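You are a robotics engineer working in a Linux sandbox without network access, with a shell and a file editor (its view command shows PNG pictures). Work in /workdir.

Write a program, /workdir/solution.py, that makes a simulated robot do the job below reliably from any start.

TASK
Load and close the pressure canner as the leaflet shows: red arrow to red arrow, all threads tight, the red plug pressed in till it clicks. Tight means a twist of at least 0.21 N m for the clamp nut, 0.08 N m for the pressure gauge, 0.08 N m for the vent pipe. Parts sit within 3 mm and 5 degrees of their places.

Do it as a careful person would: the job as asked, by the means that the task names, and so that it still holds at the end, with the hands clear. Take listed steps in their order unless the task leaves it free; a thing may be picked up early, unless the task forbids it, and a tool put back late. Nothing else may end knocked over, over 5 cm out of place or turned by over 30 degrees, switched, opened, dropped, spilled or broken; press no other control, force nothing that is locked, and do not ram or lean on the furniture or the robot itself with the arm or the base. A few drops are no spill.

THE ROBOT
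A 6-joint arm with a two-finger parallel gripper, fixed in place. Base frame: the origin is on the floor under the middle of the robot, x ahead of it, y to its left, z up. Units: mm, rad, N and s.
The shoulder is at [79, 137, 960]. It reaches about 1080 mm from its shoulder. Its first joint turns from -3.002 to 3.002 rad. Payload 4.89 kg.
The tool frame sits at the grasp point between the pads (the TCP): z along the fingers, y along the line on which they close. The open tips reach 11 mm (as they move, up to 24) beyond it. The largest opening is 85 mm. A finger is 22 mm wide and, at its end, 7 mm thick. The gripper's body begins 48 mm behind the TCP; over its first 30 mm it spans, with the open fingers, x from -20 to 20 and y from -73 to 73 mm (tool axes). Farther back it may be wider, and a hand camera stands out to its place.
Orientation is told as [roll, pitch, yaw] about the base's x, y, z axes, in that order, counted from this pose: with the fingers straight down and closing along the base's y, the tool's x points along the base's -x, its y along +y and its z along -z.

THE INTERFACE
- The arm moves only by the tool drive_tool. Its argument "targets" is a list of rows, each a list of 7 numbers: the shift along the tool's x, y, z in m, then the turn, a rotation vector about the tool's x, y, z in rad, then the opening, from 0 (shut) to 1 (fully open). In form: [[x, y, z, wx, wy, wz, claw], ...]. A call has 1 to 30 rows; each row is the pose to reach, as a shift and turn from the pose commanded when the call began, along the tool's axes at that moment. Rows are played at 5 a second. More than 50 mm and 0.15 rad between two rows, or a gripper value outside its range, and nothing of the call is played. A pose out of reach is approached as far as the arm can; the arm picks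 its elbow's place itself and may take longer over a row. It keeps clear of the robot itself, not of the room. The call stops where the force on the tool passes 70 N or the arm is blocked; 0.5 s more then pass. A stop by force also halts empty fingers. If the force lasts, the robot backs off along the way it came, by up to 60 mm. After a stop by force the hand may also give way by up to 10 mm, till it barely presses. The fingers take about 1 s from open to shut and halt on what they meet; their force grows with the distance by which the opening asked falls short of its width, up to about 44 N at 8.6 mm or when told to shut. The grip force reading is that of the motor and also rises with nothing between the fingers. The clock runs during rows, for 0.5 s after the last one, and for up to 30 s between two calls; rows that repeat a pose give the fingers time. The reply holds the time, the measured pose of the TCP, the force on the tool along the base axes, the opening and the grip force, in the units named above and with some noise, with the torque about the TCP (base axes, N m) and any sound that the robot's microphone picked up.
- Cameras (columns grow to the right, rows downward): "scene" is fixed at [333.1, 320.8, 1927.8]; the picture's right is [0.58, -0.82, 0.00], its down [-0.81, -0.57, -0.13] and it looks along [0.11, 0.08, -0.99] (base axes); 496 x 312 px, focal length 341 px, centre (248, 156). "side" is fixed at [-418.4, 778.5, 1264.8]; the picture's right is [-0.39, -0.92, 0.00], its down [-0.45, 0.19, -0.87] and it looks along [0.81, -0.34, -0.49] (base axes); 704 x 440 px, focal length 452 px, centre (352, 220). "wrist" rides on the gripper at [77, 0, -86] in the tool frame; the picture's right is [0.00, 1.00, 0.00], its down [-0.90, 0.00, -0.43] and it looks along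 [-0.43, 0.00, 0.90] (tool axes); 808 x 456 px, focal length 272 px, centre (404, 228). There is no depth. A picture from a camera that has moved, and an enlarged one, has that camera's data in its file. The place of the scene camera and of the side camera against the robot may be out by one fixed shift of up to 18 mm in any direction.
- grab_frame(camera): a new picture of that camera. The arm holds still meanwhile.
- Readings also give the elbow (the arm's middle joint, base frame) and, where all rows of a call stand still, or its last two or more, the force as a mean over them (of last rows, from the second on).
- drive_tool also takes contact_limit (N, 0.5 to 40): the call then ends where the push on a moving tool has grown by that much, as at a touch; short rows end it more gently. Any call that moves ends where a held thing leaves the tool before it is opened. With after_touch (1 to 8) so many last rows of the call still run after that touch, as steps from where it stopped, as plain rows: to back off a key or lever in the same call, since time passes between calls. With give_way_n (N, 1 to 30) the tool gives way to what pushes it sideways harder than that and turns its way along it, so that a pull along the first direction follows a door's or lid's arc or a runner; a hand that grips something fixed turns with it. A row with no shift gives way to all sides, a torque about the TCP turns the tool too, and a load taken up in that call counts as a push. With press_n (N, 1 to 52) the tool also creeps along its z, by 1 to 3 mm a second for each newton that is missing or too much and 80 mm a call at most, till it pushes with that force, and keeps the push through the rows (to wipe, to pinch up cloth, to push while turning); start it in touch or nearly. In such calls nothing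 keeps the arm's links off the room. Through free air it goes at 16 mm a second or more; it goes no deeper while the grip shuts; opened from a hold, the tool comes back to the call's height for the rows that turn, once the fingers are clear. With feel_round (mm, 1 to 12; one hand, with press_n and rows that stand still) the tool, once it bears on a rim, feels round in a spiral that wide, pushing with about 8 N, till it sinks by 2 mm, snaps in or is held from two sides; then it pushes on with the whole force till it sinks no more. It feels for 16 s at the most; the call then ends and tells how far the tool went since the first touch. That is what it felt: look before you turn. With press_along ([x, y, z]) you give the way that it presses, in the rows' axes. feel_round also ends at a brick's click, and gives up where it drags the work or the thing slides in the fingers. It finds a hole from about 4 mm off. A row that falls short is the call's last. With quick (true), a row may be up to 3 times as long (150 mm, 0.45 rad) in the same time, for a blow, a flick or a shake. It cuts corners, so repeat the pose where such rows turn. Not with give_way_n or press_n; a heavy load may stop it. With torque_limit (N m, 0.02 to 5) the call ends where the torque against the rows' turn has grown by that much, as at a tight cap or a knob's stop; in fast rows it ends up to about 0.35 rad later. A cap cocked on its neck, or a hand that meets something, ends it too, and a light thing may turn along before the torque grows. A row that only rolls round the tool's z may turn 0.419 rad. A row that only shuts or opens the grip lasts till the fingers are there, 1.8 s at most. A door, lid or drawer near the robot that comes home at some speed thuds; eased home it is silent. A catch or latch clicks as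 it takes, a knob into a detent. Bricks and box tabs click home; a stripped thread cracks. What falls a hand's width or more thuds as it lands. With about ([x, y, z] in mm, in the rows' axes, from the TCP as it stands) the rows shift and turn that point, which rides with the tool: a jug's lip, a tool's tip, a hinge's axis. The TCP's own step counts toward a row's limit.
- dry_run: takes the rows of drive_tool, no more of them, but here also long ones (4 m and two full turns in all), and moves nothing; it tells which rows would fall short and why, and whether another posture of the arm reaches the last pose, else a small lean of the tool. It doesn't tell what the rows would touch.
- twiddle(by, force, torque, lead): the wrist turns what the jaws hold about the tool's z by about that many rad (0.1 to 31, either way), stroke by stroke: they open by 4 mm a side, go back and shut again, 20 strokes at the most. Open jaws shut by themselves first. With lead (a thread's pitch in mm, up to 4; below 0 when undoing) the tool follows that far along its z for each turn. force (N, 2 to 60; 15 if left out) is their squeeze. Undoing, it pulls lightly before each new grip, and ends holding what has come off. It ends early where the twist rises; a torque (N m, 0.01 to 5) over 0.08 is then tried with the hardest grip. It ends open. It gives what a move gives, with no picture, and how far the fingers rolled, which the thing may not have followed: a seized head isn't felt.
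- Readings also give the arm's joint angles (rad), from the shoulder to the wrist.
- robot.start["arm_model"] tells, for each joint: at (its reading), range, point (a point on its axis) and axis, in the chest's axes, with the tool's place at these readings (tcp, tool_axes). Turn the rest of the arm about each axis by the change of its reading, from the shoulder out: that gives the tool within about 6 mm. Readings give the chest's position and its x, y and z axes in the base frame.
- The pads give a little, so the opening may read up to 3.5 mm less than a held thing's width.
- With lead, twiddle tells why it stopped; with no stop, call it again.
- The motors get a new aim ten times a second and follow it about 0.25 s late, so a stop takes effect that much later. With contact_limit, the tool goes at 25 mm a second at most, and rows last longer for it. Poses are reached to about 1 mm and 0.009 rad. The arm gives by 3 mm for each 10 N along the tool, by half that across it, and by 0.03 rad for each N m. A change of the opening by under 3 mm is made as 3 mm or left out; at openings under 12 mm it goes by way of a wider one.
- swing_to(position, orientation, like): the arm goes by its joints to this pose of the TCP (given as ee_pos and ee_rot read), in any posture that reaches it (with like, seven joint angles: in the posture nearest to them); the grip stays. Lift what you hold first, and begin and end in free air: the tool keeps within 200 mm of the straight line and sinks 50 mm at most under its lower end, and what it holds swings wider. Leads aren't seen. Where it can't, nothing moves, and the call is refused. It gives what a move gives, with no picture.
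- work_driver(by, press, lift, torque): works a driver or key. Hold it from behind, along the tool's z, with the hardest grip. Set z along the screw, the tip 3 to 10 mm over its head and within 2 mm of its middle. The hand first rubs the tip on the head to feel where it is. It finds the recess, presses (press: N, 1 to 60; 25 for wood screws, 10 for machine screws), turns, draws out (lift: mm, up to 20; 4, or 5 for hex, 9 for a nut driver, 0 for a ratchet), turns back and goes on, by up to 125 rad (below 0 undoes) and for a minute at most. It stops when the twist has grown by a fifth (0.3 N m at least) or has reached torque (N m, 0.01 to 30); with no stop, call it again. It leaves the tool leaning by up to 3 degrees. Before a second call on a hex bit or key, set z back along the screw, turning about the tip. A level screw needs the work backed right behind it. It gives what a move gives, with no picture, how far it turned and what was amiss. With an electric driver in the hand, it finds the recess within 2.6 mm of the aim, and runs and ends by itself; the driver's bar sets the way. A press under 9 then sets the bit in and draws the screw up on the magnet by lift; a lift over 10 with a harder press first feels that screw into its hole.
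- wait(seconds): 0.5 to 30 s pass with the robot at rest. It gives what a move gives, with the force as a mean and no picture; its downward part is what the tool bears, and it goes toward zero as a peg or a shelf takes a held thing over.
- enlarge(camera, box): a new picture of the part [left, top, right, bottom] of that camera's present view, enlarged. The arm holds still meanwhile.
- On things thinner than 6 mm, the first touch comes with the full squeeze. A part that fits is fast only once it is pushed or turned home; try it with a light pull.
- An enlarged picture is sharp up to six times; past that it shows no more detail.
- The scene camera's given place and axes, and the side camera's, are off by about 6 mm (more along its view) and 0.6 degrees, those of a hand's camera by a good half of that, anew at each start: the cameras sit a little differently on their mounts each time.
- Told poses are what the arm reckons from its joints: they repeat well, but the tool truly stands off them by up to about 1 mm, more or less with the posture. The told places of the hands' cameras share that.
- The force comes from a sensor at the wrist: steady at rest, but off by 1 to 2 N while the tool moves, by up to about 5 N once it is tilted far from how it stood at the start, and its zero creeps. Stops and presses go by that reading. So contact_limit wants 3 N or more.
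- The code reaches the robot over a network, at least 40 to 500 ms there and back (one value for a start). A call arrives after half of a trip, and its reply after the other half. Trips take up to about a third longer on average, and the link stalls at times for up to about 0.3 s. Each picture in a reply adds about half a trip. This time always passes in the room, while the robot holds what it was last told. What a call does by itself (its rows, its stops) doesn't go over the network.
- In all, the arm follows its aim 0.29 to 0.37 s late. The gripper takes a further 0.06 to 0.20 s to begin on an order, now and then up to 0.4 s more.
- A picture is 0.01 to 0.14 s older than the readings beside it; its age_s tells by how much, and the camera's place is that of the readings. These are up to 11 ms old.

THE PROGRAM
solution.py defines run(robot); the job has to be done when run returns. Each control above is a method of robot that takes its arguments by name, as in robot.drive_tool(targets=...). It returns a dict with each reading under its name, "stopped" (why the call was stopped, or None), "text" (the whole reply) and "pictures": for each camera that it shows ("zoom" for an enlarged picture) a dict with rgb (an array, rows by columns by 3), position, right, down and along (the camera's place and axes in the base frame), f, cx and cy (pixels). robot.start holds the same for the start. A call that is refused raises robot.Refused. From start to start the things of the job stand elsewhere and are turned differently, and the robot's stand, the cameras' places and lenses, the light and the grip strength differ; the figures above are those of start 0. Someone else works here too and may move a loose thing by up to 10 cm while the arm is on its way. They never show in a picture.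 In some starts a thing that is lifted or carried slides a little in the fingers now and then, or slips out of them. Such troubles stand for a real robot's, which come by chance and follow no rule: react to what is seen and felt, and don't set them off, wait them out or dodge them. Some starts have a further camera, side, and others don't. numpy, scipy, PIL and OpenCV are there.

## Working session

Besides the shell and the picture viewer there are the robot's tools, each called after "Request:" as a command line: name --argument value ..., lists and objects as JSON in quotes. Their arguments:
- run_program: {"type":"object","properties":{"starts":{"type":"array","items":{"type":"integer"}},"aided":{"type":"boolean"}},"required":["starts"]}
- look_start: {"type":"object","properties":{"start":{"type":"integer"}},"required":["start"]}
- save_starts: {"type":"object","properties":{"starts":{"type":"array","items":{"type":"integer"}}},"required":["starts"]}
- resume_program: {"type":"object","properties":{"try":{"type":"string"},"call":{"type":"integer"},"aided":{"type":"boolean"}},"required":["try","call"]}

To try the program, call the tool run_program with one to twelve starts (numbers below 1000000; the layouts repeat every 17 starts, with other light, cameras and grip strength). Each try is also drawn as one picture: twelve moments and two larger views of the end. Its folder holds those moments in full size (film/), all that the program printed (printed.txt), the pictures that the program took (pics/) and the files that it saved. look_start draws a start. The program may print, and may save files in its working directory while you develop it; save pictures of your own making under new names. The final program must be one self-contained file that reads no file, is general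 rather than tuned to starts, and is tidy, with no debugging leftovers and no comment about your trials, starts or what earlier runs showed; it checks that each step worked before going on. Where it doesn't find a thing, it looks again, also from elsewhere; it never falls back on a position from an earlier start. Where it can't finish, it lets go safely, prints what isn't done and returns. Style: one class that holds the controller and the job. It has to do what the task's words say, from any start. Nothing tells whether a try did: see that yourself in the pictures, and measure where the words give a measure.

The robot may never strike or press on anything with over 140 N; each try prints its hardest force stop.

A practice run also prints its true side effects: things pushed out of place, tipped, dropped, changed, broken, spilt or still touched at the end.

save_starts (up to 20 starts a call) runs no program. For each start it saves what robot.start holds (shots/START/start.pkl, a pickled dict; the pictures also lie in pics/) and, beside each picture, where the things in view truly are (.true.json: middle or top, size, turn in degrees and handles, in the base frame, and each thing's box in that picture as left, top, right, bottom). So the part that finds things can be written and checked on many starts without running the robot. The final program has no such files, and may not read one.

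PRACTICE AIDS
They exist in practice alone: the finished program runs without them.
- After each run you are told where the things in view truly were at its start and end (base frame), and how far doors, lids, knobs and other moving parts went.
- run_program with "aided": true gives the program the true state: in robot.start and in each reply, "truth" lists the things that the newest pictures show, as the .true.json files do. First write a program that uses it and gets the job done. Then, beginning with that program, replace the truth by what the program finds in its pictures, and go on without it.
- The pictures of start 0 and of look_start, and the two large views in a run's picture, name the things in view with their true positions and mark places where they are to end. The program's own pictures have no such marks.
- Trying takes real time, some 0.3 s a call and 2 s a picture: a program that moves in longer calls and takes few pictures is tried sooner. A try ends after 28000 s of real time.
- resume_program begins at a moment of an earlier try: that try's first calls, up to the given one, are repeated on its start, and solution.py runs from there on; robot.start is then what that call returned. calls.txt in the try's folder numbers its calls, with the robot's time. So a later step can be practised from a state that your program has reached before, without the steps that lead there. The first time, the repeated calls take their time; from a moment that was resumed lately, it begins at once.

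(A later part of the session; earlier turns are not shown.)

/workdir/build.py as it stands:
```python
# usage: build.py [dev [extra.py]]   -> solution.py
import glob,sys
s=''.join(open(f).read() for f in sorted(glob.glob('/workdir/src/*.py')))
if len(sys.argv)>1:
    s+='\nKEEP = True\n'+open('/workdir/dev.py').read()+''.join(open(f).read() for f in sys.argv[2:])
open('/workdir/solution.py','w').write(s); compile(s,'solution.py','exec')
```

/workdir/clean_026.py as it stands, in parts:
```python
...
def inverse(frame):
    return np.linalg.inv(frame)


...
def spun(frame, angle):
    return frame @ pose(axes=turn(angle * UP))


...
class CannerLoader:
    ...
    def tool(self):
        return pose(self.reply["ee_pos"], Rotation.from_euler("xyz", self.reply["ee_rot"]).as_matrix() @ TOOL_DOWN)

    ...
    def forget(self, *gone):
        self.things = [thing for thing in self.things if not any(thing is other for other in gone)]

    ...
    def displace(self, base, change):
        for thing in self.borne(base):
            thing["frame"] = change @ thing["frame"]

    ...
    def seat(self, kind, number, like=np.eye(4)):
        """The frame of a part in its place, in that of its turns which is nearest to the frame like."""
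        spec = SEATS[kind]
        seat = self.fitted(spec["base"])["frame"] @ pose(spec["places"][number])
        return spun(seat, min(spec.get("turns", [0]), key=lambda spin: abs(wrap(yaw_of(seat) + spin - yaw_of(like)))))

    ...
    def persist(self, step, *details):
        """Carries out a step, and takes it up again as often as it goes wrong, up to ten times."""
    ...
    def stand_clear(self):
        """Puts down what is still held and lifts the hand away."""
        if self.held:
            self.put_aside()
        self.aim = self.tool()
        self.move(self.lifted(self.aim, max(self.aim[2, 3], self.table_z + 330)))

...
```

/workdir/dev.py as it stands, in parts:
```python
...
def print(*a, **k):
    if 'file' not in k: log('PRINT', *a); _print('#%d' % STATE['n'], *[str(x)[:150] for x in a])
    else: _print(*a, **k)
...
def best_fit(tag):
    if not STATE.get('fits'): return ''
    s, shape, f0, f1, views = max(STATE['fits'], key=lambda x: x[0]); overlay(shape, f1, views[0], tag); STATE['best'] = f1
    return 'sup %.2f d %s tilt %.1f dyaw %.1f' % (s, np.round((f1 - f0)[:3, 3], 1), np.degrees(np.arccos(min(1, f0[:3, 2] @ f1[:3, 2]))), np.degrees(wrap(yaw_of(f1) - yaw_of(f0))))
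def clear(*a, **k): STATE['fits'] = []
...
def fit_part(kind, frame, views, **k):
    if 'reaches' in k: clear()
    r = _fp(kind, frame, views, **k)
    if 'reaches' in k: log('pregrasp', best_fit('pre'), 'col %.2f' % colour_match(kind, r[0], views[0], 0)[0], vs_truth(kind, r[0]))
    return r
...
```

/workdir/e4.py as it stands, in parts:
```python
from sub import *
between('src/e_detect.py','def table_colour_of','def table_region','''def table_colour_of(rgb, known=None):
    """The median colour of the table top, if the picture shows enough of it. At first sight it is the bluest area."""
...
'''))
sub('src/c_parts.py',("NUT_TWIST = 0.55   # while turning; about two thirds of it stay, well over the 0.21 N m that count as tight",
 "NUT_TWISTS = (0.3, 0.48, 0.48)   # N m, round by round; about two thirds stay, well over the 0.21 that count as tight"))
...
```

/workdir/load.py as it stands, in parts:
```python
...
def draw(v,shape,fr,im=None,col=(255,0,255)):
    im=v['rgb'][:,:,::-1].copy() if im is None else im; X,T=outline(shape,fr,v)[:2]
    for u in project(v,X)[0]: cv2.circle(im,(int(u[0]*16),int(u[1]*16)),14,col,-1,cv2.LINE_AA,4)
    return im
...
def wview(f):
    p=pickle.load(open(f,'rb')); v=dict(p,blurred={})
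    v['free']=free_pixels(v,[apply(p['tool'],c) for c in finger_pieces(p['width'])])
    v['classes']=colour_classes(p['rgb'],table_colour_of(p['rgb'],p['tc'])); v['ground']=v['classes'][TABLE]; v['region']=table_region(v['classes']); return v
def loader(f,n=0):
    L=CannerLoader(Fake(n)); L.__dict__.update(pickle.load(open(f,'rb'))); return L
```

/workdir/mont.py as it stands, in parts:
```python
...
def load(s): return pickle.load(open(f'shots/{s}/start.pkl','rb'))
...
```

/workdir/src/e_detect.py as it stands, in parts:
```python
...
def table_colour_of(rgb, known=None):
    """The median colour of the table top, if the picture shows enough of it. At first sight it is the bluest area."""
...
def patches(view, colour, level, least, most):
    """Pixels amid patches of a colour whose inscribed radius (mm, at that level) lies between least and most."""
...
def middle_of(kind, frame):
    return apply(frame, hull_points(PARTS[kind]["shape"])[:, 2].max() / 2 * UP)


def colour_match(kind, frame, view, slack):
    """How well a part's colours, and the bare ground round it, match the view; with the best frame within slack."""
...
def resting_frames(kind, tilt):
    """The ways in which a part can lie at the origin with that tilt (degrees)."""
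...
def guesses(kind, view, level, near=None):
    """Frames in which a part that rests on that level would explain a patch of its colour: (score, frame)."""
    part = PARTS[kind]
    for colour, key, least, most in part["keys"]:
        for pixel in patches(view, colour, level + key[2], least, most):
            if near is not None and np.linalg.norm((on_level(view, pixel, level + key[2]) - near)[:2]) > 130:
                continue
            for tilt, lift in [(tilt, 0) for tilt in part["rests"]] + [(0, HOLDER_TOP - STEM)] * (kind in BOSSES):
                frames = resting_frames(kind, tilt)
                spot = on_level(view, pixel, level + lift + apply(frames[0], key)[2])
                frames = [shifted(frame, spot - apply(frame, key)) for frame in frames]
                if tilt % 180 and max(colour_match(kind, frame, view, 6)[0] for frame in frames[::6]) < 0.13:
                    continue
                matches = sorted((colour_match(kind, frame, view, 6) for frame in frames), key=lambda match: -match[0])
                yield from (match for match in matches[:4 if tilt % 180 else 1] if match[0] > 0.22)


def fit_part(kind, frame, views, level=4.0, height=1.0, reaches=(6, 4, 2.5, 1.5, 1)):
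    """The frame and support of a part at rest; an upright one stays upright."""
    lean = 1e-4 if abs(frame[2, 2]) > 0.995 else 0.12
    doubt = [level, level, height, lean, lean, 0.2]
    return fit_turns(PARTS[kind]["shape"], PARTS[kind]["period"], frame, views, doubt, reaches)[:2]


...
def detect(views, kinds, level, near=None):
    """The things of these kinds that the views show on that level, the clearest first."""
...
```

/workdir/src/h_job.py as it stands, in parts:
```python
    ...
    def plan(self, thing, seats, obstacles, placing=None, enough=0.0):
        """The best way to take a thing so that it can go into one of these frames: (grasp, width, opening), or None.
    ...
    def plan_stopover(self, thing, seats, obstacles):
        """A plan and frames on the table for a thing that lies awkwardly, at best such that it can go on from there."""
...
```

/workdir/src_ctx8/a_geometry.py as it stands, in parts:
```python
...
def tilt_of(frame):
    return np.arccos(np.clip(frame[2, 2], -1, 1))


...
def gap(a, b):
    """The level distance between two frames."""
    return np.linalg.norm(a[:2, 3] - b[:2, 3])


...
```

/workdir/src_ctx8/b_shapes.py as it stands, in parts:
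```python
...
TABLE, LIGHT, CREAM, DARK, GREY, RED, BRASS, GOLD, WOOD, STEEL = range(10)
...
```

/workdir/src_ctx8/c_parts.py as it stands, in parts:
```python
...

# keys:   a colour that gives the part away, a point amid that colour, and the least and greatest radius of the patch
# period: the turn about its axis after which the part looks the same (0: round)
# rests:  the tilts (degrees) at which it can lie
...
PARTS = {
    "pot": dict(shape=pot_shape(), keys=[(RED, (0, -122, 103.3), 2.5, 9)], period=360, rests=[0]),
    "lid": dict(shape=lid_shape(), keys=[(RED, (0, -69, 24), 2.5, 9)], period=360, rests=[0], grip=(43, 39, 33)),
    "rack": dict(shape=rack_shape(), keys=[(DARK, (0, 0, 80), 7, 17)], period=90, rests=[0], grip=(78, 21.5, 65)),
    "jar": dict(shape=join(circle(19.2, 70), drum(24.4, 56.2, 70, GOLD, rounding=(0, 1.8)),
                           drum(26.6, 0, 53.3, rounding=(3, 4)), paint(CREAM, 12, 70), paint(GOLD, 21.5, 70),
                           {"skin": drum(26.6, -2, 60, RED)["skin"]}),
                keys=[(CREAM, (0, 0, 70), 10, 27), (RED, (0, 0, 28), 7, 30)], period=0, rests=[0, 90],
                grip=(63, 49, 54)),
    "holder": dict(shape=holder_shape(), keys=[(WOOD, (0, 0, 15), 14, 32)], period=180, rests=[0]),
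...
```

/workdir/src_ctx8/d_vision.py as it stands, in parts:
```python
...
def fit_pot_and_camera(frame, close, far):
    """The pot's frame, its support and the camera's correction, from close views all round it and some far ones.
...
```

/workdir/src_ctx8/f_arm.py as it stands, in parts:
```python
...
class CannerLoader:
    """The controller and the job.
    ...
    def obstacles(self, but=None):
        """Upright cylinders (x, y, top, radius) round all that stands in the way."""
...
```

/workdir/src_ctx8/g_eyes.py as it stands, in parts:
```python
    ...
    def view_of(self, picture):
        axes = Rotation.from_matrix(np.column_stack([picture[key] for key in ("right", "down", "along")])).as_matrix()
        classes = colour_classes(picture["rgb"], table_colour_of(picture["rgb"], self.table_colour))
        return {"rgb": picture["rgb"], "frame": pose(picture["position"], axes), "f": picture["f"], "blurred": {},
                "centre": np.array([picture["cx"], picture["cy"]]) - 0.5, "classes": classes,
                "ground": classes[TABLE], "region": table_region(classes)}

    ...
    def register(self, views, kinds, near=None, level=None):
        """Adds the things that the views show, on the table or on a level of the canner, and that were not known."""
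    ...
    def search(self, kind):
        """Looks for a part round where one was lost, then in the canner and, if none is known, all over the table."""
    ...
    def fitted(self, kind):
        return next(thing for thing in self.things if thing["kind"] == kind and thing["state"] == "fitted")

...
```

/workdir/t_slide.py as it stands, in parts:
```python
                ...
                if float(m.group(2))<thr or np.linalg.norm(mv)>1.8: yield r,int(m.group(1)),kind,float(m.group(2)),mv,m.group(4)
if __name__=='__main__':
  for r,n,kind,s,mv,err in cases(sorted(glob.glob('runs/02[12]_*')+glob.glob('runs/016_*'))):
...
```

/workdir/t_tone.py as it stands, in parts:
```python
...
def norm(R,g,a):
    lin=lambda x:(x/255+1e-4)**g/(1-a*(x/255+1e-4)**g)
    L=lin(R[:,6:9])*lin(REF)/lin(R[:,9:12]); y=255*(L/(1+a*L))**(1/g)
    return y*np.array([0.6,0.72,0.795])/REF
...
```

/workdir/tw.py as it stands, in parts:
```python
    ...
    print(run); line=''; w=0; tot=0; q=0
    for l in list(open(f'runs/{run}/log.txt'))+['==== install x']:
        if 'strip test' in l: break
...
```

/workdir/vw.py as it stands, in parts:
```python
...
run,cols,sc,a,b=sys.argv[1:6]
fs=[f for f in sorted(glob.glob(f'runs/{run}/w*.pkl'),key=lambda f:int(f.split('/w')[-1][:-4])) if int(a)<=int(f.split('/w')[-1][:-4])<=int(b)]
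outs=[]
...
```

View /workdir/v/m3996.png

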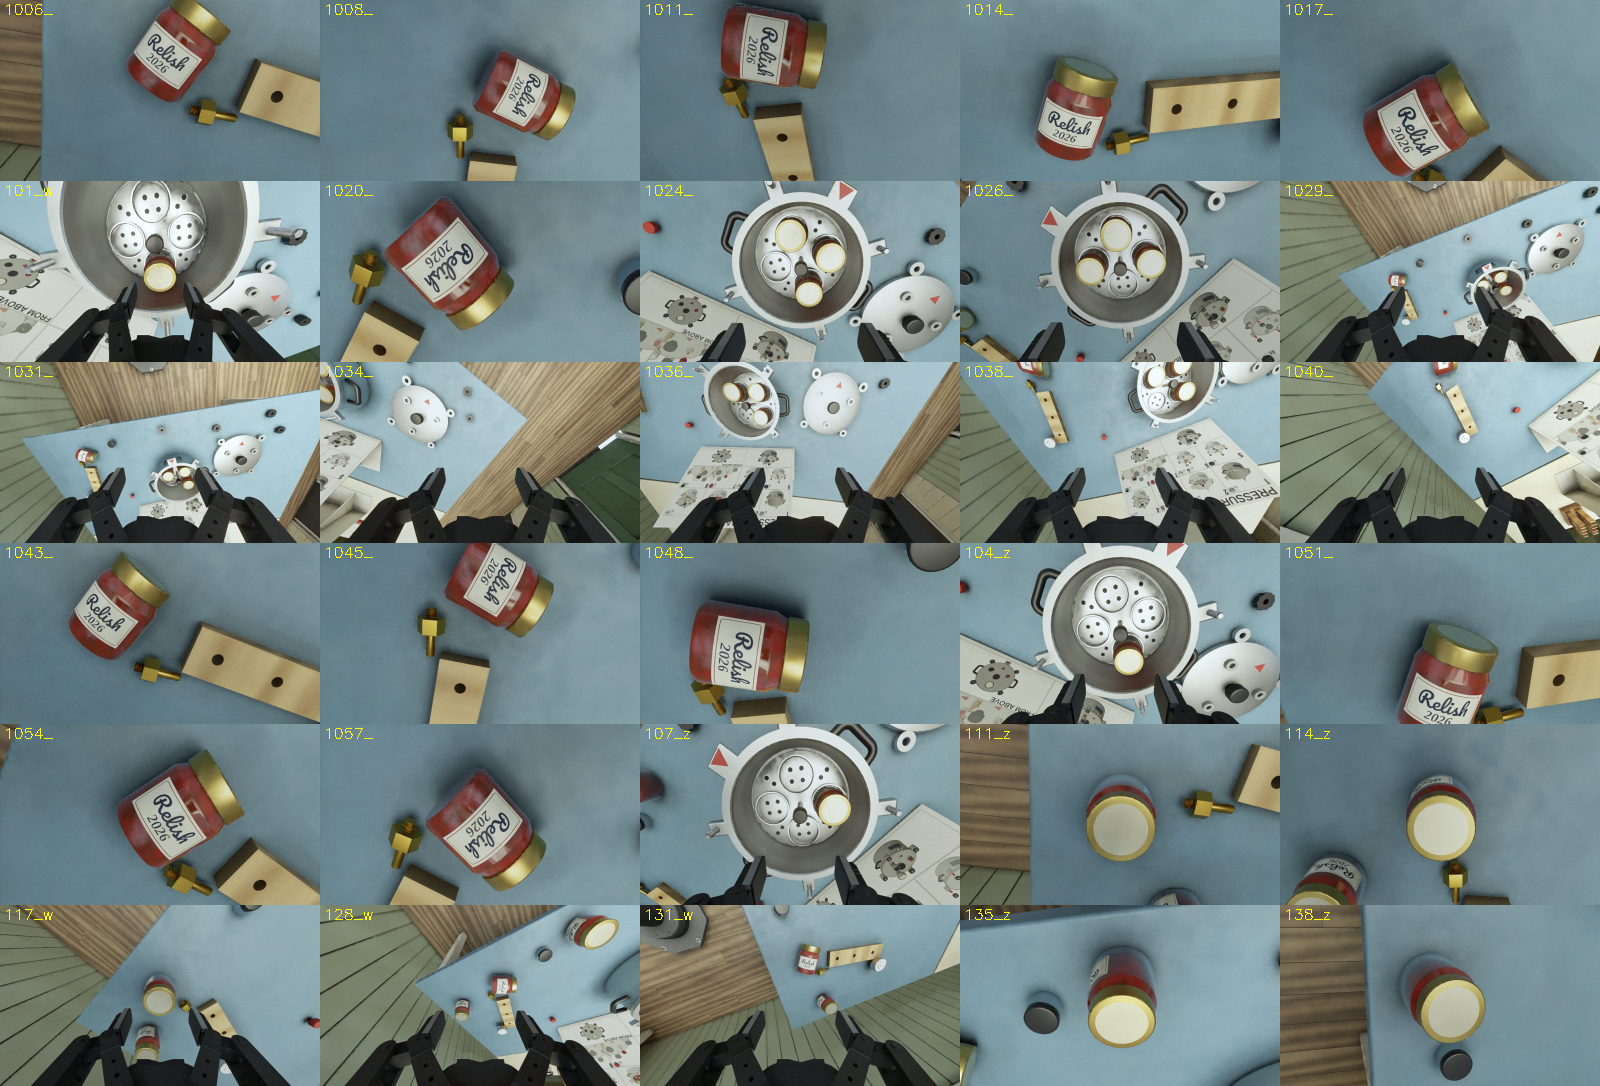

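```bash
cd /workdir && cat > t_jar.py <<'E'
from load import *
import json,sys
R='runs/029_start3996/pics/'
def pic(n):
    f=glob.glob(R+'%03d_[wz]*.png'%n)[0]; j=json.load(open(f[:-3]+'json')); j['rgb']=cv2.imread(f)[:,:,::-1].copy(); return j
class Dummy: table_colour=None
def mk(n,mount=np.eye(4)):
    v=CannerLoader.view_of(Dummy,pic(n)); v['free']=np.ones(v['rgb'].shape[:2],np.float32); v['frame']=v['frame']@mount; return v
if __name__=='__main__':
    Dummy.table_colour=table_colour_of(pic(1036)['rgb'])
    ims=[]
    for n in (1014,1020,1043,1048,1054,131):
        v=mk(n); t=time.time()
        print(n,'patches',[len(patches(v,c,735+k[2],a,b)) for c,k,a,b in PARTS['jar']['keys']])
        g=sorted(guesses('jar',v,735),key=lambda g:-g[0]); print('  guesses',len(g),[(round(float(s),2),np.round(middle_of('jar',f)).tolist(),int(np.degrees(tilt_of(f)))) for s,f in g[:3]])
        d=detect([v],['jar'],735)
        for x in d: print('  det %.2f'%x['score'],np.round(middle_of('jar',x['frame'])),int(np.degrees(tilt_of(x['frame']))),'col %.2f'%colour_match('jar',x['frame'],v,0)[0],'sup %.2f'%fit_part('jar',x['frame'],[v])[1])
        im=v['rgb'][:,:,::-1].copy(); 
        if d: draw(v,PARTS['jar']['shape'],d[0]['frame'],im)
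        c=np.uint8(255*np.stack([v['classes'][CREAM],v['classes'][GOLD],v['classes'][RED]],-1))
        ims.append(np.hstack([cv2.resize(im,(600,338)),cv2.resize(c,(600,338))]))
    cv2.imwrite('v/j.png',np.vstack(ims[:4]))
E
OMP_NUM_THREADS=1 timeout 200 python t_jar.py; ls runs/029_start3996/pics | grep png | sort -n | head -16 | tr '\n' ' '
```

```text
1014 patches [2, 2]
  guesses 1 [(0.24, [668.0, 223.0, 762.0], 89)]
1020 patches [2, 2]
  guesses 0 []
1043 patches [1, 3]
  guesses 0 []
1048 patches [1, 5]
  guesses 1 [(0.25, [685.0, 225.0, 762.0], 89)]
1054 patches [2, 4]
  guesses 2 [(0.3, [695.0, 228.0, 762.0], 89), (0.27, [696.0, 222.0, 762.0], 89)]
131 patches [5, 3]
  guesses 7 [(0.51, [818.0, 125.0, 770.0], 0), (0.36, [817.0, 130.0, 770.0], 0), (0.35, [746.0, 265.0, 770.0], 0)]
  det 0.33 [820. 125. 769.] 0 col 0.55 sup 0.62
000_scene.png 000_side.png 000_wrist.png 003_wrist.png 007_wrist.png 010_wrist.png 014_wrist.png 016_wrist.png 019_wrist.png 021_wrist.png 027_zoom.png 031_zoom.png 035_zoom.png 039_zoom.png 043_zoom.png 047_zoom.png 
```

View /workdir/v/j.png

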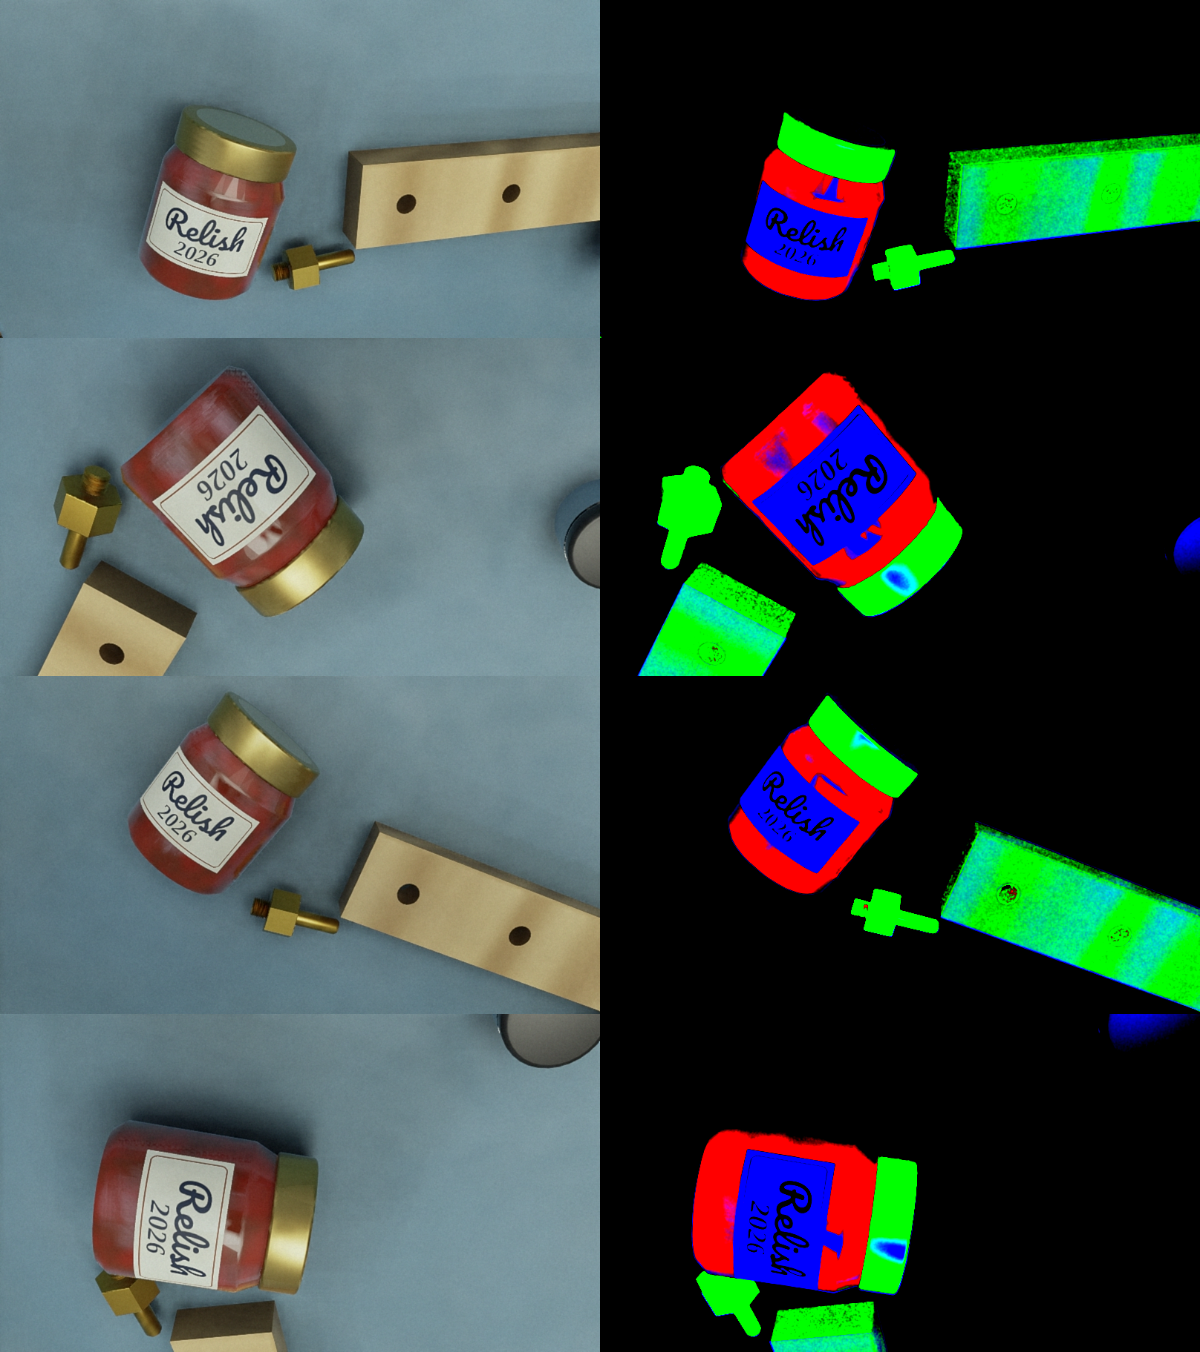

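```bash
cd /workdir && cat t_reg.py | head -30; cat snap.py; ls runs/025_start341/s*jar* ; sed -n 100,125p runs/029_start3996/calls.txt | tr '\n' ';'; cat > t_jar2.py <<'E'
from t_jar import *
Dummy.table_colour=table_colour_of(pic(1036)['rgb'])
L=loader(glob.glob('runs/025_start341/s*_jar1.pkl')[0],1)
pot=L.fitted('pot')['frame']
if not os.path.exists('mount3996.npy'):
    fr,sup,mount=fit_pot_and_camera(pot,[mk(n) for n in (27,31,35,39,43)],[]); print(sup,fr[:3,3],mount[:3,3]); np.save('mount3996.npy',np.array([mount,fr]))
mount,fr=np.load('mount3996.npy'); tz=fr[2,3]
base=PARTS['jar']['keys'][:2]
K={'old':[],'label':[(CREAM,(-22,0,29),8,18)],'cap':[(GOLD,(-12,0,63),4,10)],'both':[(CREAM,(-22,0,29),8,18),(GOLD,(-12,0,63),4,10)]}[sys.argv[1]]
PARTS['jar']['keys']=base+K
for ns in ((128,131),(1006,1008),(1011,1014),(1017,1020),(1043,1045),(1048,1051),(1054,1057),(1029,1031,1038,1040)):
    vs=[mk(n,mount) for n in ns]; t=time.time(); d=detect(vs,['jar','gauge'],tz,np.array([679,218,760]))
    print(sys.argv[1],ns,'%.1fs'%(time.time()-t),['%s %.2f %s t%d'%(x['kind'],x['score'],np.round(middle_of(x['kind'],x['frame'])),np.degrees(tilt_of(x['frame']))) for x in d])
E
export OMP_NUM_THREADS=1; timeout 100 python t_jar2.py old; for k in label cap both; do timeout 100 python t_jar2.py $k > o_$k.txt & done; wait; cat o_label.txt o_cap.txt o_both.txt
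```

```text
import sys,glob
src=sys.argv[1]
exec(open('load.py').read().replace('/workdir/src/','/workdir/%s/'%src))
for run in ['016_start105','016_start116','016_start216','016_start8','016_start114','015_start118','015_start213','015_start27','015_start24','012_start22','012_start28']:
    for f in sorted(glob.glob(f'runs/{run}/s*.pkl')):
        kind,n=f.split('_')[-1][:-5],int(f[-5]); L=loader(f,int(run.split('start')[1]))
        if not L.candidates(kind) or L.held or L.candidates(kind)[0]['kind']!=kind: continue
        t=L.candidates(kind)[0]; obs=L.obstacles(but=t)
        try: seats=L.seats(kind,n)
        except StopIteration: continue
        p=L.plan(t,seats,obs)
        print(run,f.split('/')[-1],p and (p[0][:3,3].round().tolist(),p[0][:3,2].round(2).tolist(),p[2],round(float(L.roll_of(t['frame']@p[0])),1)),flush=True)
# usage: snap.py snapshot.pkl -> prints python that restores it
import sys,pickle,base64,zlib
d=pickle.load(open(sys.argv[1],'rb'))
print("import base64,zlib\nSNAP=pickle.loads(zlib.decompress(base64.b64decode(%r)))"%base64.b64encode(zlib.compress(pickle.dumps(d))).decode())
runs/025_start341/s056_jar0.pkl
runs/025_start341/s084_jar1.pkl
runs/025_start341/s114_jar2.pkl
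runs/025_start341/s143_jar3.pkl
100 255.5 s drive_tool;101 257.3 s drive_tool;102 257.7 s grab_frame;103 259.7 s drive_tool;104 263.2 s drive_tool;105 263.6 s grab_frame;106 276.2 s drive_tool;107 277.9 s drive_tool;108 278.3 s enlarge;109 282.4 s drive_tool;110 284.2 s drive_tool;111 284.6 s enlarge;112 292.9 s drive_tool;113 294.8 s drive_tool;114 295.2 s grab_frame;115 297.3 s drive_tool;116 300.4 s drive_tool;117 302.6 s drive_tool;118 305.0 s drive_tool;119 307.9 s drive_tool;120 308.3 s grab_frame;121 310.4 s drive_tool;122 312.1 s drive_tool;123 312.5 s grab_frame;124 314.7 s drive_tool;125 323.1 s drive_tool;0.9452751 [517.55 602.61 734.56] [  0.36   3.01 -10.97]
old (128, 131) 3.9s ['gauge 0.22 [739. 198. 757.] t93']
old (1006, 1008) 5.2s []
old (1011, 1014) 4.6s []
old (1017, 1020) 4.0s []
old (1043, 1045) 4.8s ['gauge 0.27 [746. 213. 756.] t84']
old (1048, 1051) 4.2s []
old (1054, 1057) 5.0s []
old (1029, 1031, 1038, 1040) 8.4s ['gauge 0.25 [655. 242. 757.] t95', 'gauge 0.22 [676. 203. 768.] t0']
label (128, 131) 6.5s ['jar 0.38 [680. 218. 761.] t89', 'gauge 0.22 [739. 198. 757.] t93']
label (1006, 1008) 7.5s ['jar 0.46 [680. 218. 762.] t87']
label (1011, 1014) 8.8s ['jar 0.44 [680. 218. 761.] t90']
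label (1017, 1020) 7.0s ['jar 0.49 [680. 218. 762.] t90']
label (1043, 1045) 8.1s ['jar 0.51 [680. 218. 762.] t90', 'gauge 0.27 [746. 213. 756.] t84']
label (1048, 1051) 9.6s ['jar 0.31 [679. 218. 762.] t89']
label (1054, 1057) 11.5s ['jar 0.50 [679. 218. 762.] t88']
label (1029, 1031, 1038, 1040) 17.3s ['gauge 0.25 [655. 242. 757.] t95', 'gauge 0.22 [676. 203. 768.] t0']
cap (128, 131) 7.8s ['jar 0.37 [680. 218. 761.] t89', 'gauge 0.22 [739. 198. 757.] t93']
cap (1006, 1008) 8.4s ['jar 0.46 [680. 218. 762.] t87']
cap (1011, 1014) 8.9s ['jar 0.44 [680. 218. 761.] t90']
cap (1017, 1020) 7.8s ['jar 0.50 [680. 218. 762.] t90']
cap (1043, 1045) 9.5s ['jar 0.50 [680. 218. 762.] t90', 'gauge 0.27 [746. 213. 756.] t84']
cap (1048, 1051) 9.4s ['jar 0.31 [679. 218. 762.] t89']
cap (1054, 1057) 10.7s ['jar 0.52 [680. 218. 762.] t89']
cap (1029, 1031, 1038, 1040) 13.7s ['gauge 0.25 [655. 242. 757.] t95', 'gauge 0.22 [676. 203. 768.] t0']
both (128, 131) 8.4s ['jar 0.38 [680. 218. 761.] t89', 'gauge 0.22 [739. 198. 757.] t93']
both (1006, 1008) 6.5s ['jar 0.46 [680. 218. 762.] t87']
both (1011, 1014) 8.8s ['jar 0.44 [680. 218. 761.] t90']
both (1017, 1020) 7.3s ['jar 0.49 [680. 218. 762.] t90']
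both (1043, 1045) 9.2s ['jar 0.50 [680. 218. 762.] t90', 'gauge 0.27 [746. 213. 756.] t84']
both (1048, 1051) 9.8s ['jar 0.31 [679. 218. 762.] t89']
both (1054, 1057) 10.2s ['jar 0.52 [680. 218. 762.] t89']
both (1029, 1031, 1038, 1040) 16.6s ['gauge 0.25 [655. 242. 757.] t95', 'gauge 0.22 [676. 203. 768.] t0']
```

```bash
cd /workdir && export OMP_NUM_THREADS=1; nproc; python - <<'E'
p='src/c_parts.py'; s=open(p).read()
old='''                keys=[(CREAM, (0, 0, 70), 10, 27), (RED, (0, 0, 28), 7, 30)], period=0, rests=[0, 90],
                grip=(63, 49, 54)),'''
new='''                keys=[(CREAM, (0, 0, 70), 10, 27), (RED, (0, 0, 28), 7, 30), (CREAM, (-22, 0, 29), 8, 18),
                      (GOLD, (-12, 0, 63), 4, 10)], period=0, rests=[0, 90], grip=(63, 49, 54)),'''
assert old in s; open(p,'w').write(s.replace(old,new))
E
cat > t_jar3.py <<'E'
from load import *
import sys
for run in sys.argv[1:]:
    fs=sorted(glob.glob(f'runs/{run}/w0[0-2]*.pkl')); L=loader(glob.glob(f'runs/{run}/s*_rack0.pkl')[0],int(run.split('start')[1]))
    vs=[wview(f) for f in fs[1:1+len(L.survey_points)]]
    for v in vs: v['frame']=v['frame']@L.mount
    old=[t for t in L.things if t['kind']=='jar']; L.things=[L.fitted('pot')]; t=time.time()
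    new=L.register(vs,['lid','rack','jar'])
    print(run,'%.0fs'%(time.time()-t),'old',['%.2f t%d'%(x['score'],np.degrees(tilt_of(x['frame']))) for x in old],'new',['%.2f t%d'%(x['score'],np.degrees(tilt_of(x['frame']))) + (str(np.round(x['frame'][:2,3])) if x['score']<0.35 else '') for x in new if x['kind']=='jar'],flush=True)
E
cat > t_jar4.py <<'E'
from t_jar import *
Dummy.table_colour=table_colour_of(pic(1036)['rgb'])
L=loader('runs/025_start341/s143_jar3.pkl',1); mount,fr=np.load('mount3996.npy')
L.things=[t for t in L.things if not (t['kind']=='jar' and t['state']=='loose')]
th=L.register([mk(n,mount) for n in (1017,1020)],['jar'],np.array([679,218,760]))[0]
print([(t['kind'],np.round(t['frame'][:3,3])) for t in L.things if gap(t['frame'],th['frame'])<150])
seats=L.seats('jar',3); obs=L.obstacles(but=th); t=time.time()
print('direct',L.plan(th,seats,obs),time.time()-t,flush=True)
p,frames=L.plan_stopover(th,seats,obs); print('stopover',p and (p[0].round(2),p[1:],(th['frame']@p[0])[:3,2]),frames and (len(frames),frames[0].round(1)),time.time()-t)
E
(timeout 100 python t_jar4.py > o_4.txt 2>&1 &) ; timeout 100 python t_jar3.py 024_start306 024_start311 024_start312 024_start314 > o_a.txt 2>&1 & timeout 100 python t_jar3.py 024_start315 024_start317 025_start350 025_start352 > o_b.txt 2>&1 & timeout 100 python t_jar3.py 025_start353 025_start354 025_start355 025_start341 > o_c.txt 2>&1 & wait; cat o_4.txt o_a.txt o_b.txt o_c.txt
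```

```text
1
[('pipe', array([733., 194., 743.])), ('jar', array([690., 184., 762.]))]
direct (array([[  0.71,   0.  ,   0.71, -10.99],
       [  0.  ,  -1.  ,   0.  ,  -0.  ],
       [  0.71,   0.  ,  -0.71,  76.82],
       [  0.  ,   0.  ,   0.  ,   1.  ]]), 49, 71) 0.109832763671875
stopover (array([[-0.77, -0.  ,  0.64, -9.44],
       [-0.  ,  1.  ,  0.  , -0.  ],
       [-0.64,  0.  , -0.77, 77.36],
       [ 0.  ,  0.  ,  0.  ,  1.  ]]), (49, 71), array([ 0.23, -0.73, -0.64])) (12, array([[  1. ,  -0.1,   0. , 755. ],
       [  0.1,   1. ,   0. ,  65. ],
       [  0. ,   0. ,   1. , 734.3],
       [  0. ,   0. ,   0. ,   1. ]])) 0.9620912075042725
024_start306 16s old ['0.66 t0', '0.54 t0', '0.50 t0', '0.45 t0'] new ['0.66 t0', '0.54 t0', '0.50 t0', '0.45 t0']
024_start311 11s old ['0.61 t0', '0.51 t0', '0.48 t0', '0.38 t0'] new ['0.61 t0', '0.51 t0', '0.48 t0', '0.38 t0']
024_start312 15s old ['0.65 t0', '0.60 t0', '0.55 t0', '0.26 t0'] new ['0.65 t0', '0.60 t0', '0.55 t0', '0.26 t0[295. 388.]']
024_start314 17s old ['0.59 t0', '0.58 t0', '0.48 t0', '0.48 t0'] new ['0.59 t0', '0.58 t0', '0.48 t0', '0.48 t0']
024_start315 9s old ['0.66 t0', '0.60 t0', '0.51 t0'] new ['0.66 t0', '0.60 t0', '0.51 t0']
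024_start317 21s old ['0.56 t0', '0.48 t0', '0.38 t0', '0.30 t0'] new ['0.56 t0', '0.48 t0', '0.43 t0', '0.30 t0[529. 302.]']
025_start350 11s old ['0.65 t0', '0.62 t0', '0.54 t0', '0.48 t0'] new ['0.64 t0', '0.64 t0', '0.58 t0', '0.40 t0']
025_start352 10s old ['0.60 t0', '0.44 t0', '0.30 t0', '0.28 t0'] new ['0.60 t0', '0.44 t0', '0.30 t0[511. 255.]', '0.28 t0[709. -48.]']
025_start353 17s old ['0.74 t0', '0.54 t0', '0.53 t0', '0.50 t0'] new ['0.74 t0', '0.54 t0', '0.53 t0', '0.51 t0']
025_start354 15s old ['0.54 t0', '0.54 t0', '0.54 t0', '0.49 t0'] new ['0.54 t0', '0.54 t0', '0.54 t0', '0.49 t0']
025_start355 20s old ['0.64 t0', '0.63 t0', '0.52 t0', '0.39 t0'] new ['0.64 t0', '0.63 t0', '0.52 t0', '0.39 t0']
025_start341 8s old ['0.63 t0', '0.42 t0', '0.41 t0', '0.39 t0'] new ['0.63 t0', '0.42 t0', '0.41 t0', '0.39 t0']
```

```bash
cd /workdir && python snap.py runs/025_start341/s084_jar1.pkl > x_snap.py && python - <<'E'
import numpy as np
m,fr=np.load('mount3996.npy')
open('x_3996.py','w').write('''
def special(L):
    L.aim = L.tool(); L.camera = inverse(L.aim) @ L.wide_view['frame']; L.mount = np.array(%r); L.opening = 85
    fr = np.array(%r); L.table_z = fr[2, 3]; L.table_colour = table_colour_of(L.wide_view['rgb'])
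    L.displace(None, fr @ inverse(L.fitted('pot')['frame']))
    rack, jar = L.fitted('rack'), L.fitted('jar')
    for k in range(4):
        if np.linalg.norm(L.seat('jar', 0)[:2, 3] - (467, 593)) > 15: rack['frame'] = spun(rack['frame'], np.pi / 2)
    jar['frame'] = L.seat('jar', 0)
    L.forget(*[t for t in L.things if t['kind'] == 'jar' and np.linalg.norm(t['frame'][:2, 3] - (702, 150)) < 30])
    L.lost_at = np.array([702, 150, L.table_z])
    for n in (1, 2, 3):
        L.persist(L.install, 'jar', n); L.persist(L.centre_rack)
    L.stand_clear()
''' % (m.tolist(), fr.tolist()))
E
python build.py dev x_snap.py x_3996.py
```

```text
(no output)
```

Request:
resume_program --try "029_start3996" --call 123

```text
start 3996: the program ran to its end; ended at 2965 s after 984 calls; force stops 0; side effects: none; picture: runs/030_start3996/film.png
truly, at the start (base frame, mm): canner pot middle [510.0, 592.0, 800.0], turned -35.0 degrees; jar rack middle [712.0, 412.0, 779.0], turned -45.0 degrees; small relish jar middle [496.0, 316.0, 770.0], turned 26.0 degrees; small relish jar middle [824.0, 124.0, 770.0], turned -67.0 degrees; small relish jar middle [625.0, 225.0, 770.0], turned -102.0 degrees; small relish jar middle [702.0, 150.0, 770.0], turned -12.0 degrees; canner lid middle [290.0, 774.0, 761.0], turned -48.0 degrees; regulator weight middle [568.0, 279.0, 748.0], turned -115.0 degrees; clamp nut middle [92.0, 723.0, 743.0], turned 3.0 degrees; clamp nut middle [255.0, 595.0, 743.0], turned -108.0 degrees; clamp nut middle [105.0, 813.0, 743.0], turned -13.0 degrees; clamp nut middle [393.0, 419.0, 743.0], turned 151.0 degrees; pressure gauge middle [910.0, 324.0, 756.0], turned -10.0 degrees; vent pipe middle [749.0, 210.0, 745.0], turned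 43.0 degrees; safety plug middle [789.0, 506.0, 746.0], turned 78.0 degrees
truly, at the end (base frame, mm): canner pot middle [510.0, 592.0, 800.0], turned -35.0 degrees; jar rack middle [517.0, 602.0, 785.0], turned -36.0 degrees; small relish jar middle [466.0, 584.0, 781.0], turned 7.0 degrees; small relish jar middle [569.0, 611.0, 781.0], turned -48.0 degrees; small relish jar middle [508.0, 654.0, 781.0], turned -23.0 degrees; small relish jar middle [526.0, 550.0, 781.0], turned 175.0 degrees; canner lid middle [290.0, 774.0, 761.0], turned -48.0 degrees; regulator weight middle [568.0, 279.0, 748.0], turned -115.0 degrees; clamp nut middle [92.0, 723.0, 743.0], turned 3.0 degrees; clamp nut middle [255.0, 595.0, 743.0], turned -108.0 degrees; clamp nut middle [105.0, 813.0, 743.0], turned -13.0 degrees; clamp nut middle [393.0, 419.0, 743.0], turned 151.0 degrees; pressure gauge middle [910.0, 324.0, 756.0], turned -10.0 degrees; vent pipe middle [749.0, 210.0, 745.0], turned 43.0 degrees; safety plug middle [789.0, 506.0, 746.0], turned 78.0 degrees; fittings holder middle [820.0, 306.0, 745.0], turned -53.0 degrees
#211 Trying again: the jar is not to be found.
#299 Trying again: the jar is not to be found.
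#359 Trying again: the jar is not to be found.
#516 Trying again: the jar is not to be found.
#624 Trying again: the jar is not to be found.
#684 Trying again: the jar is not to be found.
#772 Trying again: the jar is not to be found.
#832 Trying again: the jar is not to be found.
#922 Trying again: the jar is not to be found.
#983 Trying again: the jar is not to be found.
Traceback (most recent call last):
  File "solution.py", line 1873, in run
    if 'special' in globals(): special(loader)
                               ~~~~~~~^^^^^^^^
  File "solution.py", line 1892, in special
    L.persist(L.install, 'jar', n); L.persist(L.centre_rack)
    ~~~~~~~~~^^^^^^^^^^^^^^^^^^^^^
  File "solution.py", line 1720, in persist
    raise RuntimeError("a step went wrong ten times")
RuntimeError: a step went wrong ten times
```

```bash
cd /workdir && cp clean_026.py solution.py && sed -e 's/stopped in row \([0-9]*\).*/STOP\1/' runs/030_start3996/log.txt | grep -v "refit None\|refit pot" | head -75 | cut -c1-210
```

```text
   0.0 #0 ==== install jar 1
 315.1 #1    drive 4 {} p [465.9, 594.0, 976.9] F [-0.7, 0.2, -0.4] Mz -0.01 w 85.2 q6 0.487  ['heard: thud']
 323.1 #5 register jar 0.50 [691 185 762] t90; gauge 0.34 [887  93 739] t56; gauge 0.32 [966 342 755] t84 
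 340.3 #10 register  
 357.4 #16 register  
 376.6 #22 register  
 376.6 #22 register  
 391.3 #28 register jar 0.39 [690 184 761] t89 
 408.1 #34 register jar 0.51 [690 185 762] t90 
 408.1 #34 plan lean 45 tilt 45 roll 1.8 w 49 open 71 at [-11.    0.   76.8]
 421.4 #37 pregrasp sup 0.92 d [-0.2  0.3 -0.8] tilt 0.4 dyaw -128.8 col 0.75 
 426.9 #39    drive 8 {'contact_limit': 6} p [666.5, 258.8, 773.2] F [0.2, -1.3, 0.5] Mz 0.06 w 71.2 q6 1.777  
 429.4 #40 picked w 48.8
 442.1 #45 refit rack True sup 0.53 d [-0.2  0.3  0. ] tilt 0.0 dyaw -0.4 
 446.2 #48 hold sup 0.92 d [ 0.5 -1.5 -1.6] tilt 1.9 dyaw -1.4 moved [ 0.5 -1.5 -1.6] 
 457.2 #50    drive 23 {'contact_limit': 6} p [522.7, 562.7, 825.2] F [-0.5, -1.2, 0.9] Mz 0.05 w 48.8 q6 -0.822 STOP23
 457.2 #50    height over seat 0.5 off [-0.33  0.11]
 461.9 #54 inspect sup 0.86 d [-0.2  0.3 -0.1] tilt 0.2 dyaw -0.0 
 472.0 #59 refit rack True sup 0.60 d [0.1 0.4 0. ] tilt 0.0 dyaw -3.1 
 472.0 #59 ==== install jar 2
 483.7 #64 register jar 0.74 [824 124 735] t0 
 483.7 #64 plan lean 0 tilt 0 roll -0.0 w 49 open 71 at [ 0.   0.  75.3]
 493.6 #67 pregrasp sup 0.80 d [ 0.4  0.2 -0.1] tilt 0.0 dyaw 0.0 col 0.89 
 499.1 #69    drive 8 {'contact_limit': 6} p [825.3, 123.7, 810.0] F [-1.0, 0.0, -0.3] Mz -0.01 w 70.8 q6 -0.012  
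 501.0 #70 picked w 49.2
 507.6 #73 refit rack True sup 0.59 d [ 0.1  0.2 -0. ] tilt 0.0 dyaw -0.3 
 511.8 #76 hold sup 0.89 d [-0.3  0.6 -0.1] tilt 0.9 dyaw -0.2 moved [-1.   0.2  0.4] 
 523.0 #78    drive 23 {'contact_limit': 6} p [569.7, 612.3, 821.7] F [-0.5, 0.1, -1.9] Mz -0.01 w 49.2 q6 0.424 STOP23
 523.0 #78    height over seat 0.5 off [0.37 0.65]
 527.9 #82 inspect sup 0.88 d [0.2 0.1 0. ] tilt 0.5 dyaw 0.0 
 537.0 #87 refit rack True sup 0.62 d [0.2 0.2 0. ] tilt 0.0 dyaw -0.1 
 546.0 #90    drive 9 {'contact_limit': 6} p [517.9, 603.2, 841.3] F [-0.8, 0.3, 0.1] Mz -0.02 w 34.0 q6 -0.216  
 561.9 #99 refit rack True sup 0.61 d [ 0.3 -0.7  0. ] tilt 0.0 dyaw -2.5 
 561.9 #99 ==== install jar 3
 576.0 #105 register  
 587.4 #111 register gauge 0.47 [954 377 761] t97 
 603.3 #117 register gauge 0.55 [910 324 735] t0 
 615.5 #123 register  
 628.0 #129 register  
 641.0 #134 register  
 641.0 #134 register  
 653.8 #139 register  
 666.6 #145 register  
 666.6 #145 register  
 695.0 #159 register gauge 0.24 [965 307 753] t81 
 729.5 #166 register  
 744.8 #172 register  
 744.8 #172 register  
 775.8 #186 register  
 802.4 #191 register  
 802.4 #191 register  
 833.7 #205 register gauge 0.20 [975 321 761] t96 
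 856.6 #211 register  
 856.6 #211 PRINT Trying again: the jar is not to be found.
 861.9 #213 ==== install jar 3
 874.1 #219 register  
 874.1 #219 register  
 904.6 #234 register gauge 0.25 [965 307 754] t82 
 937.7 #241 register  
 952.8 #247 register  
 952.8 #247 register  
 983.2 #261 register  
1009.0 #266 register  
1009.0 #266 register  
1039.7 #280 register  
1065.8 #285 register  
1065.8 #285 register  
1094.8 #299 register  
1094.8 #299 PRINT Trying again: the jar is not to be found.
1111.3 #301 ==== install jar 3
1123.5 #307 register  
1123.5 #307 register  
1152.3 #321 register  
1177.2 #326 register  
1177.2 #326 register  
```

```bash
cd /workdir && export OMP_NUM_THREADS=1; echo "jar finds in resumed log:"; grep -o "jar [01]\.[0-9]* \[[^]]*\] t[0-9]*" runs/030_start3996/log.txt; python - <<'E'
p='src/e_detect.py'; s=open(p).read()
old='''                frames = resting_frames(kind, tilt)
                spot ='''
new='''                if key[0] and not tilt:
                    continue
                frames = resting_frames(kind, tilt)
                spot ='''
assert old in s; open(p,'w').write(s.replace(old,new))
p='src/c_parts.py'; s=open(p).read()
old='''# keys:   a colour that gives the part away, a point amid that colour, and the least and greatest radius of the patch
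'''
new='''# keys:   a colour that gives the part away, a point amid that colour, and the least and greatest radius of the patch;
#         a point off the axis along x is on the upper side of the part when it lies, and counts only then
'''
assert old in s; open(p,'w').write(s.replace(old,new))
E
cat > t_jar5.py <<'E'
from load import *
import re,sys
NEW=list(PARTS['jar']['keys']); t0=time.time(); n=same=0
for run in ['025_start350','024_start317','025_start353','024_start312','025_start354','028_start3001','024_start314','024_start315','025_start355','024_start306','028_start3013','025_start341']:
    ws=sorted(glob.glob(f'runs/{run}/w*.pkl'),key=lambda f:int(f.split('/w')[-1][:-4])); num=[int(f.split('/w')[-1][:-4]) for f in ws]
    for l in open(f'runs/{run}/log.txt'):
        m=re.search(r'#(\d+) register (jar|gauge) \S+ \[\s*(-?\d+)\s+(-?\d+)\s+(\d+)\]',l)
        if not m or int(m[1])<40 or int(m[1]) not in num: continue
        k=num.index(int(m[1])); vs=[wview(f) for f in ws[k-1:k+1]]; tz=vs[0]['tz']; near=np.array([int(m[3]),int(m[4]),760.]); out=[]
        for keys in (NEW[:2],NEW):
            PARTS['jar']['keys']=keys
            out.append(['%s %.2f %s t%d'%(x['kind'],x['score'],np.round(x['frame'][:3,3]),np.degrees(tilt_of(x['frame']))) for x in detect(vs,['jar'],tz,near)])
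        n+=1; same+=out[0]==out[1]
        if out[0]!=out[1]: print(run,m[1],m[2],out,flush=True)
        if time.time()-t0>330: print(n,'pairs',same,'identical'); sys.exit()
print(n,'pairs',same,'identical')
E
timeout 90 python t_jar2.py both; timeout 380 python t_jar5.py
```

```text
jar finds in resumed log:
jar 0.50 [691 185 762] t90
jar 0.39 [690 184 761] t89
jar 0.51 [690 185 762] t90
jar 0.74 [824 124 735] t0
both (128, 131) 3.9s ['jar 0.38 [680. 218. 761.] t89', 'gauge 0.22 [739. 198. 757.] t93']
both (1006, 1008) 4.8s ['jar 0.46 [680. 218. 762.] t87']
both (1011, 1014) 4.0s ['jar 0.44 [680. 218. 761.] t90']
both (1017, 1020) 4.0s ['jar 0.49 [680. 218. 762.] t90']
both (1043, 1045) 4.0s ['jar 0.50 [680. 218. 762.] t90', 'gauge 0.27 [746. 213. 756.] t84']
both (1048, 1051) 4.4s ['jar 0.31 [679. 218. 762.] t89']
both (1054, 1057) 5.7s ['jar 0.52 [680. 218. 762.] t89']
both (1029, 1031, 1038, 1040) 6.5s ['gauge 0.25 [655. 242. 757.] t95', 'gauge 0.22 [676. 203. 768.] t0']
73 pairs 73 identical
```

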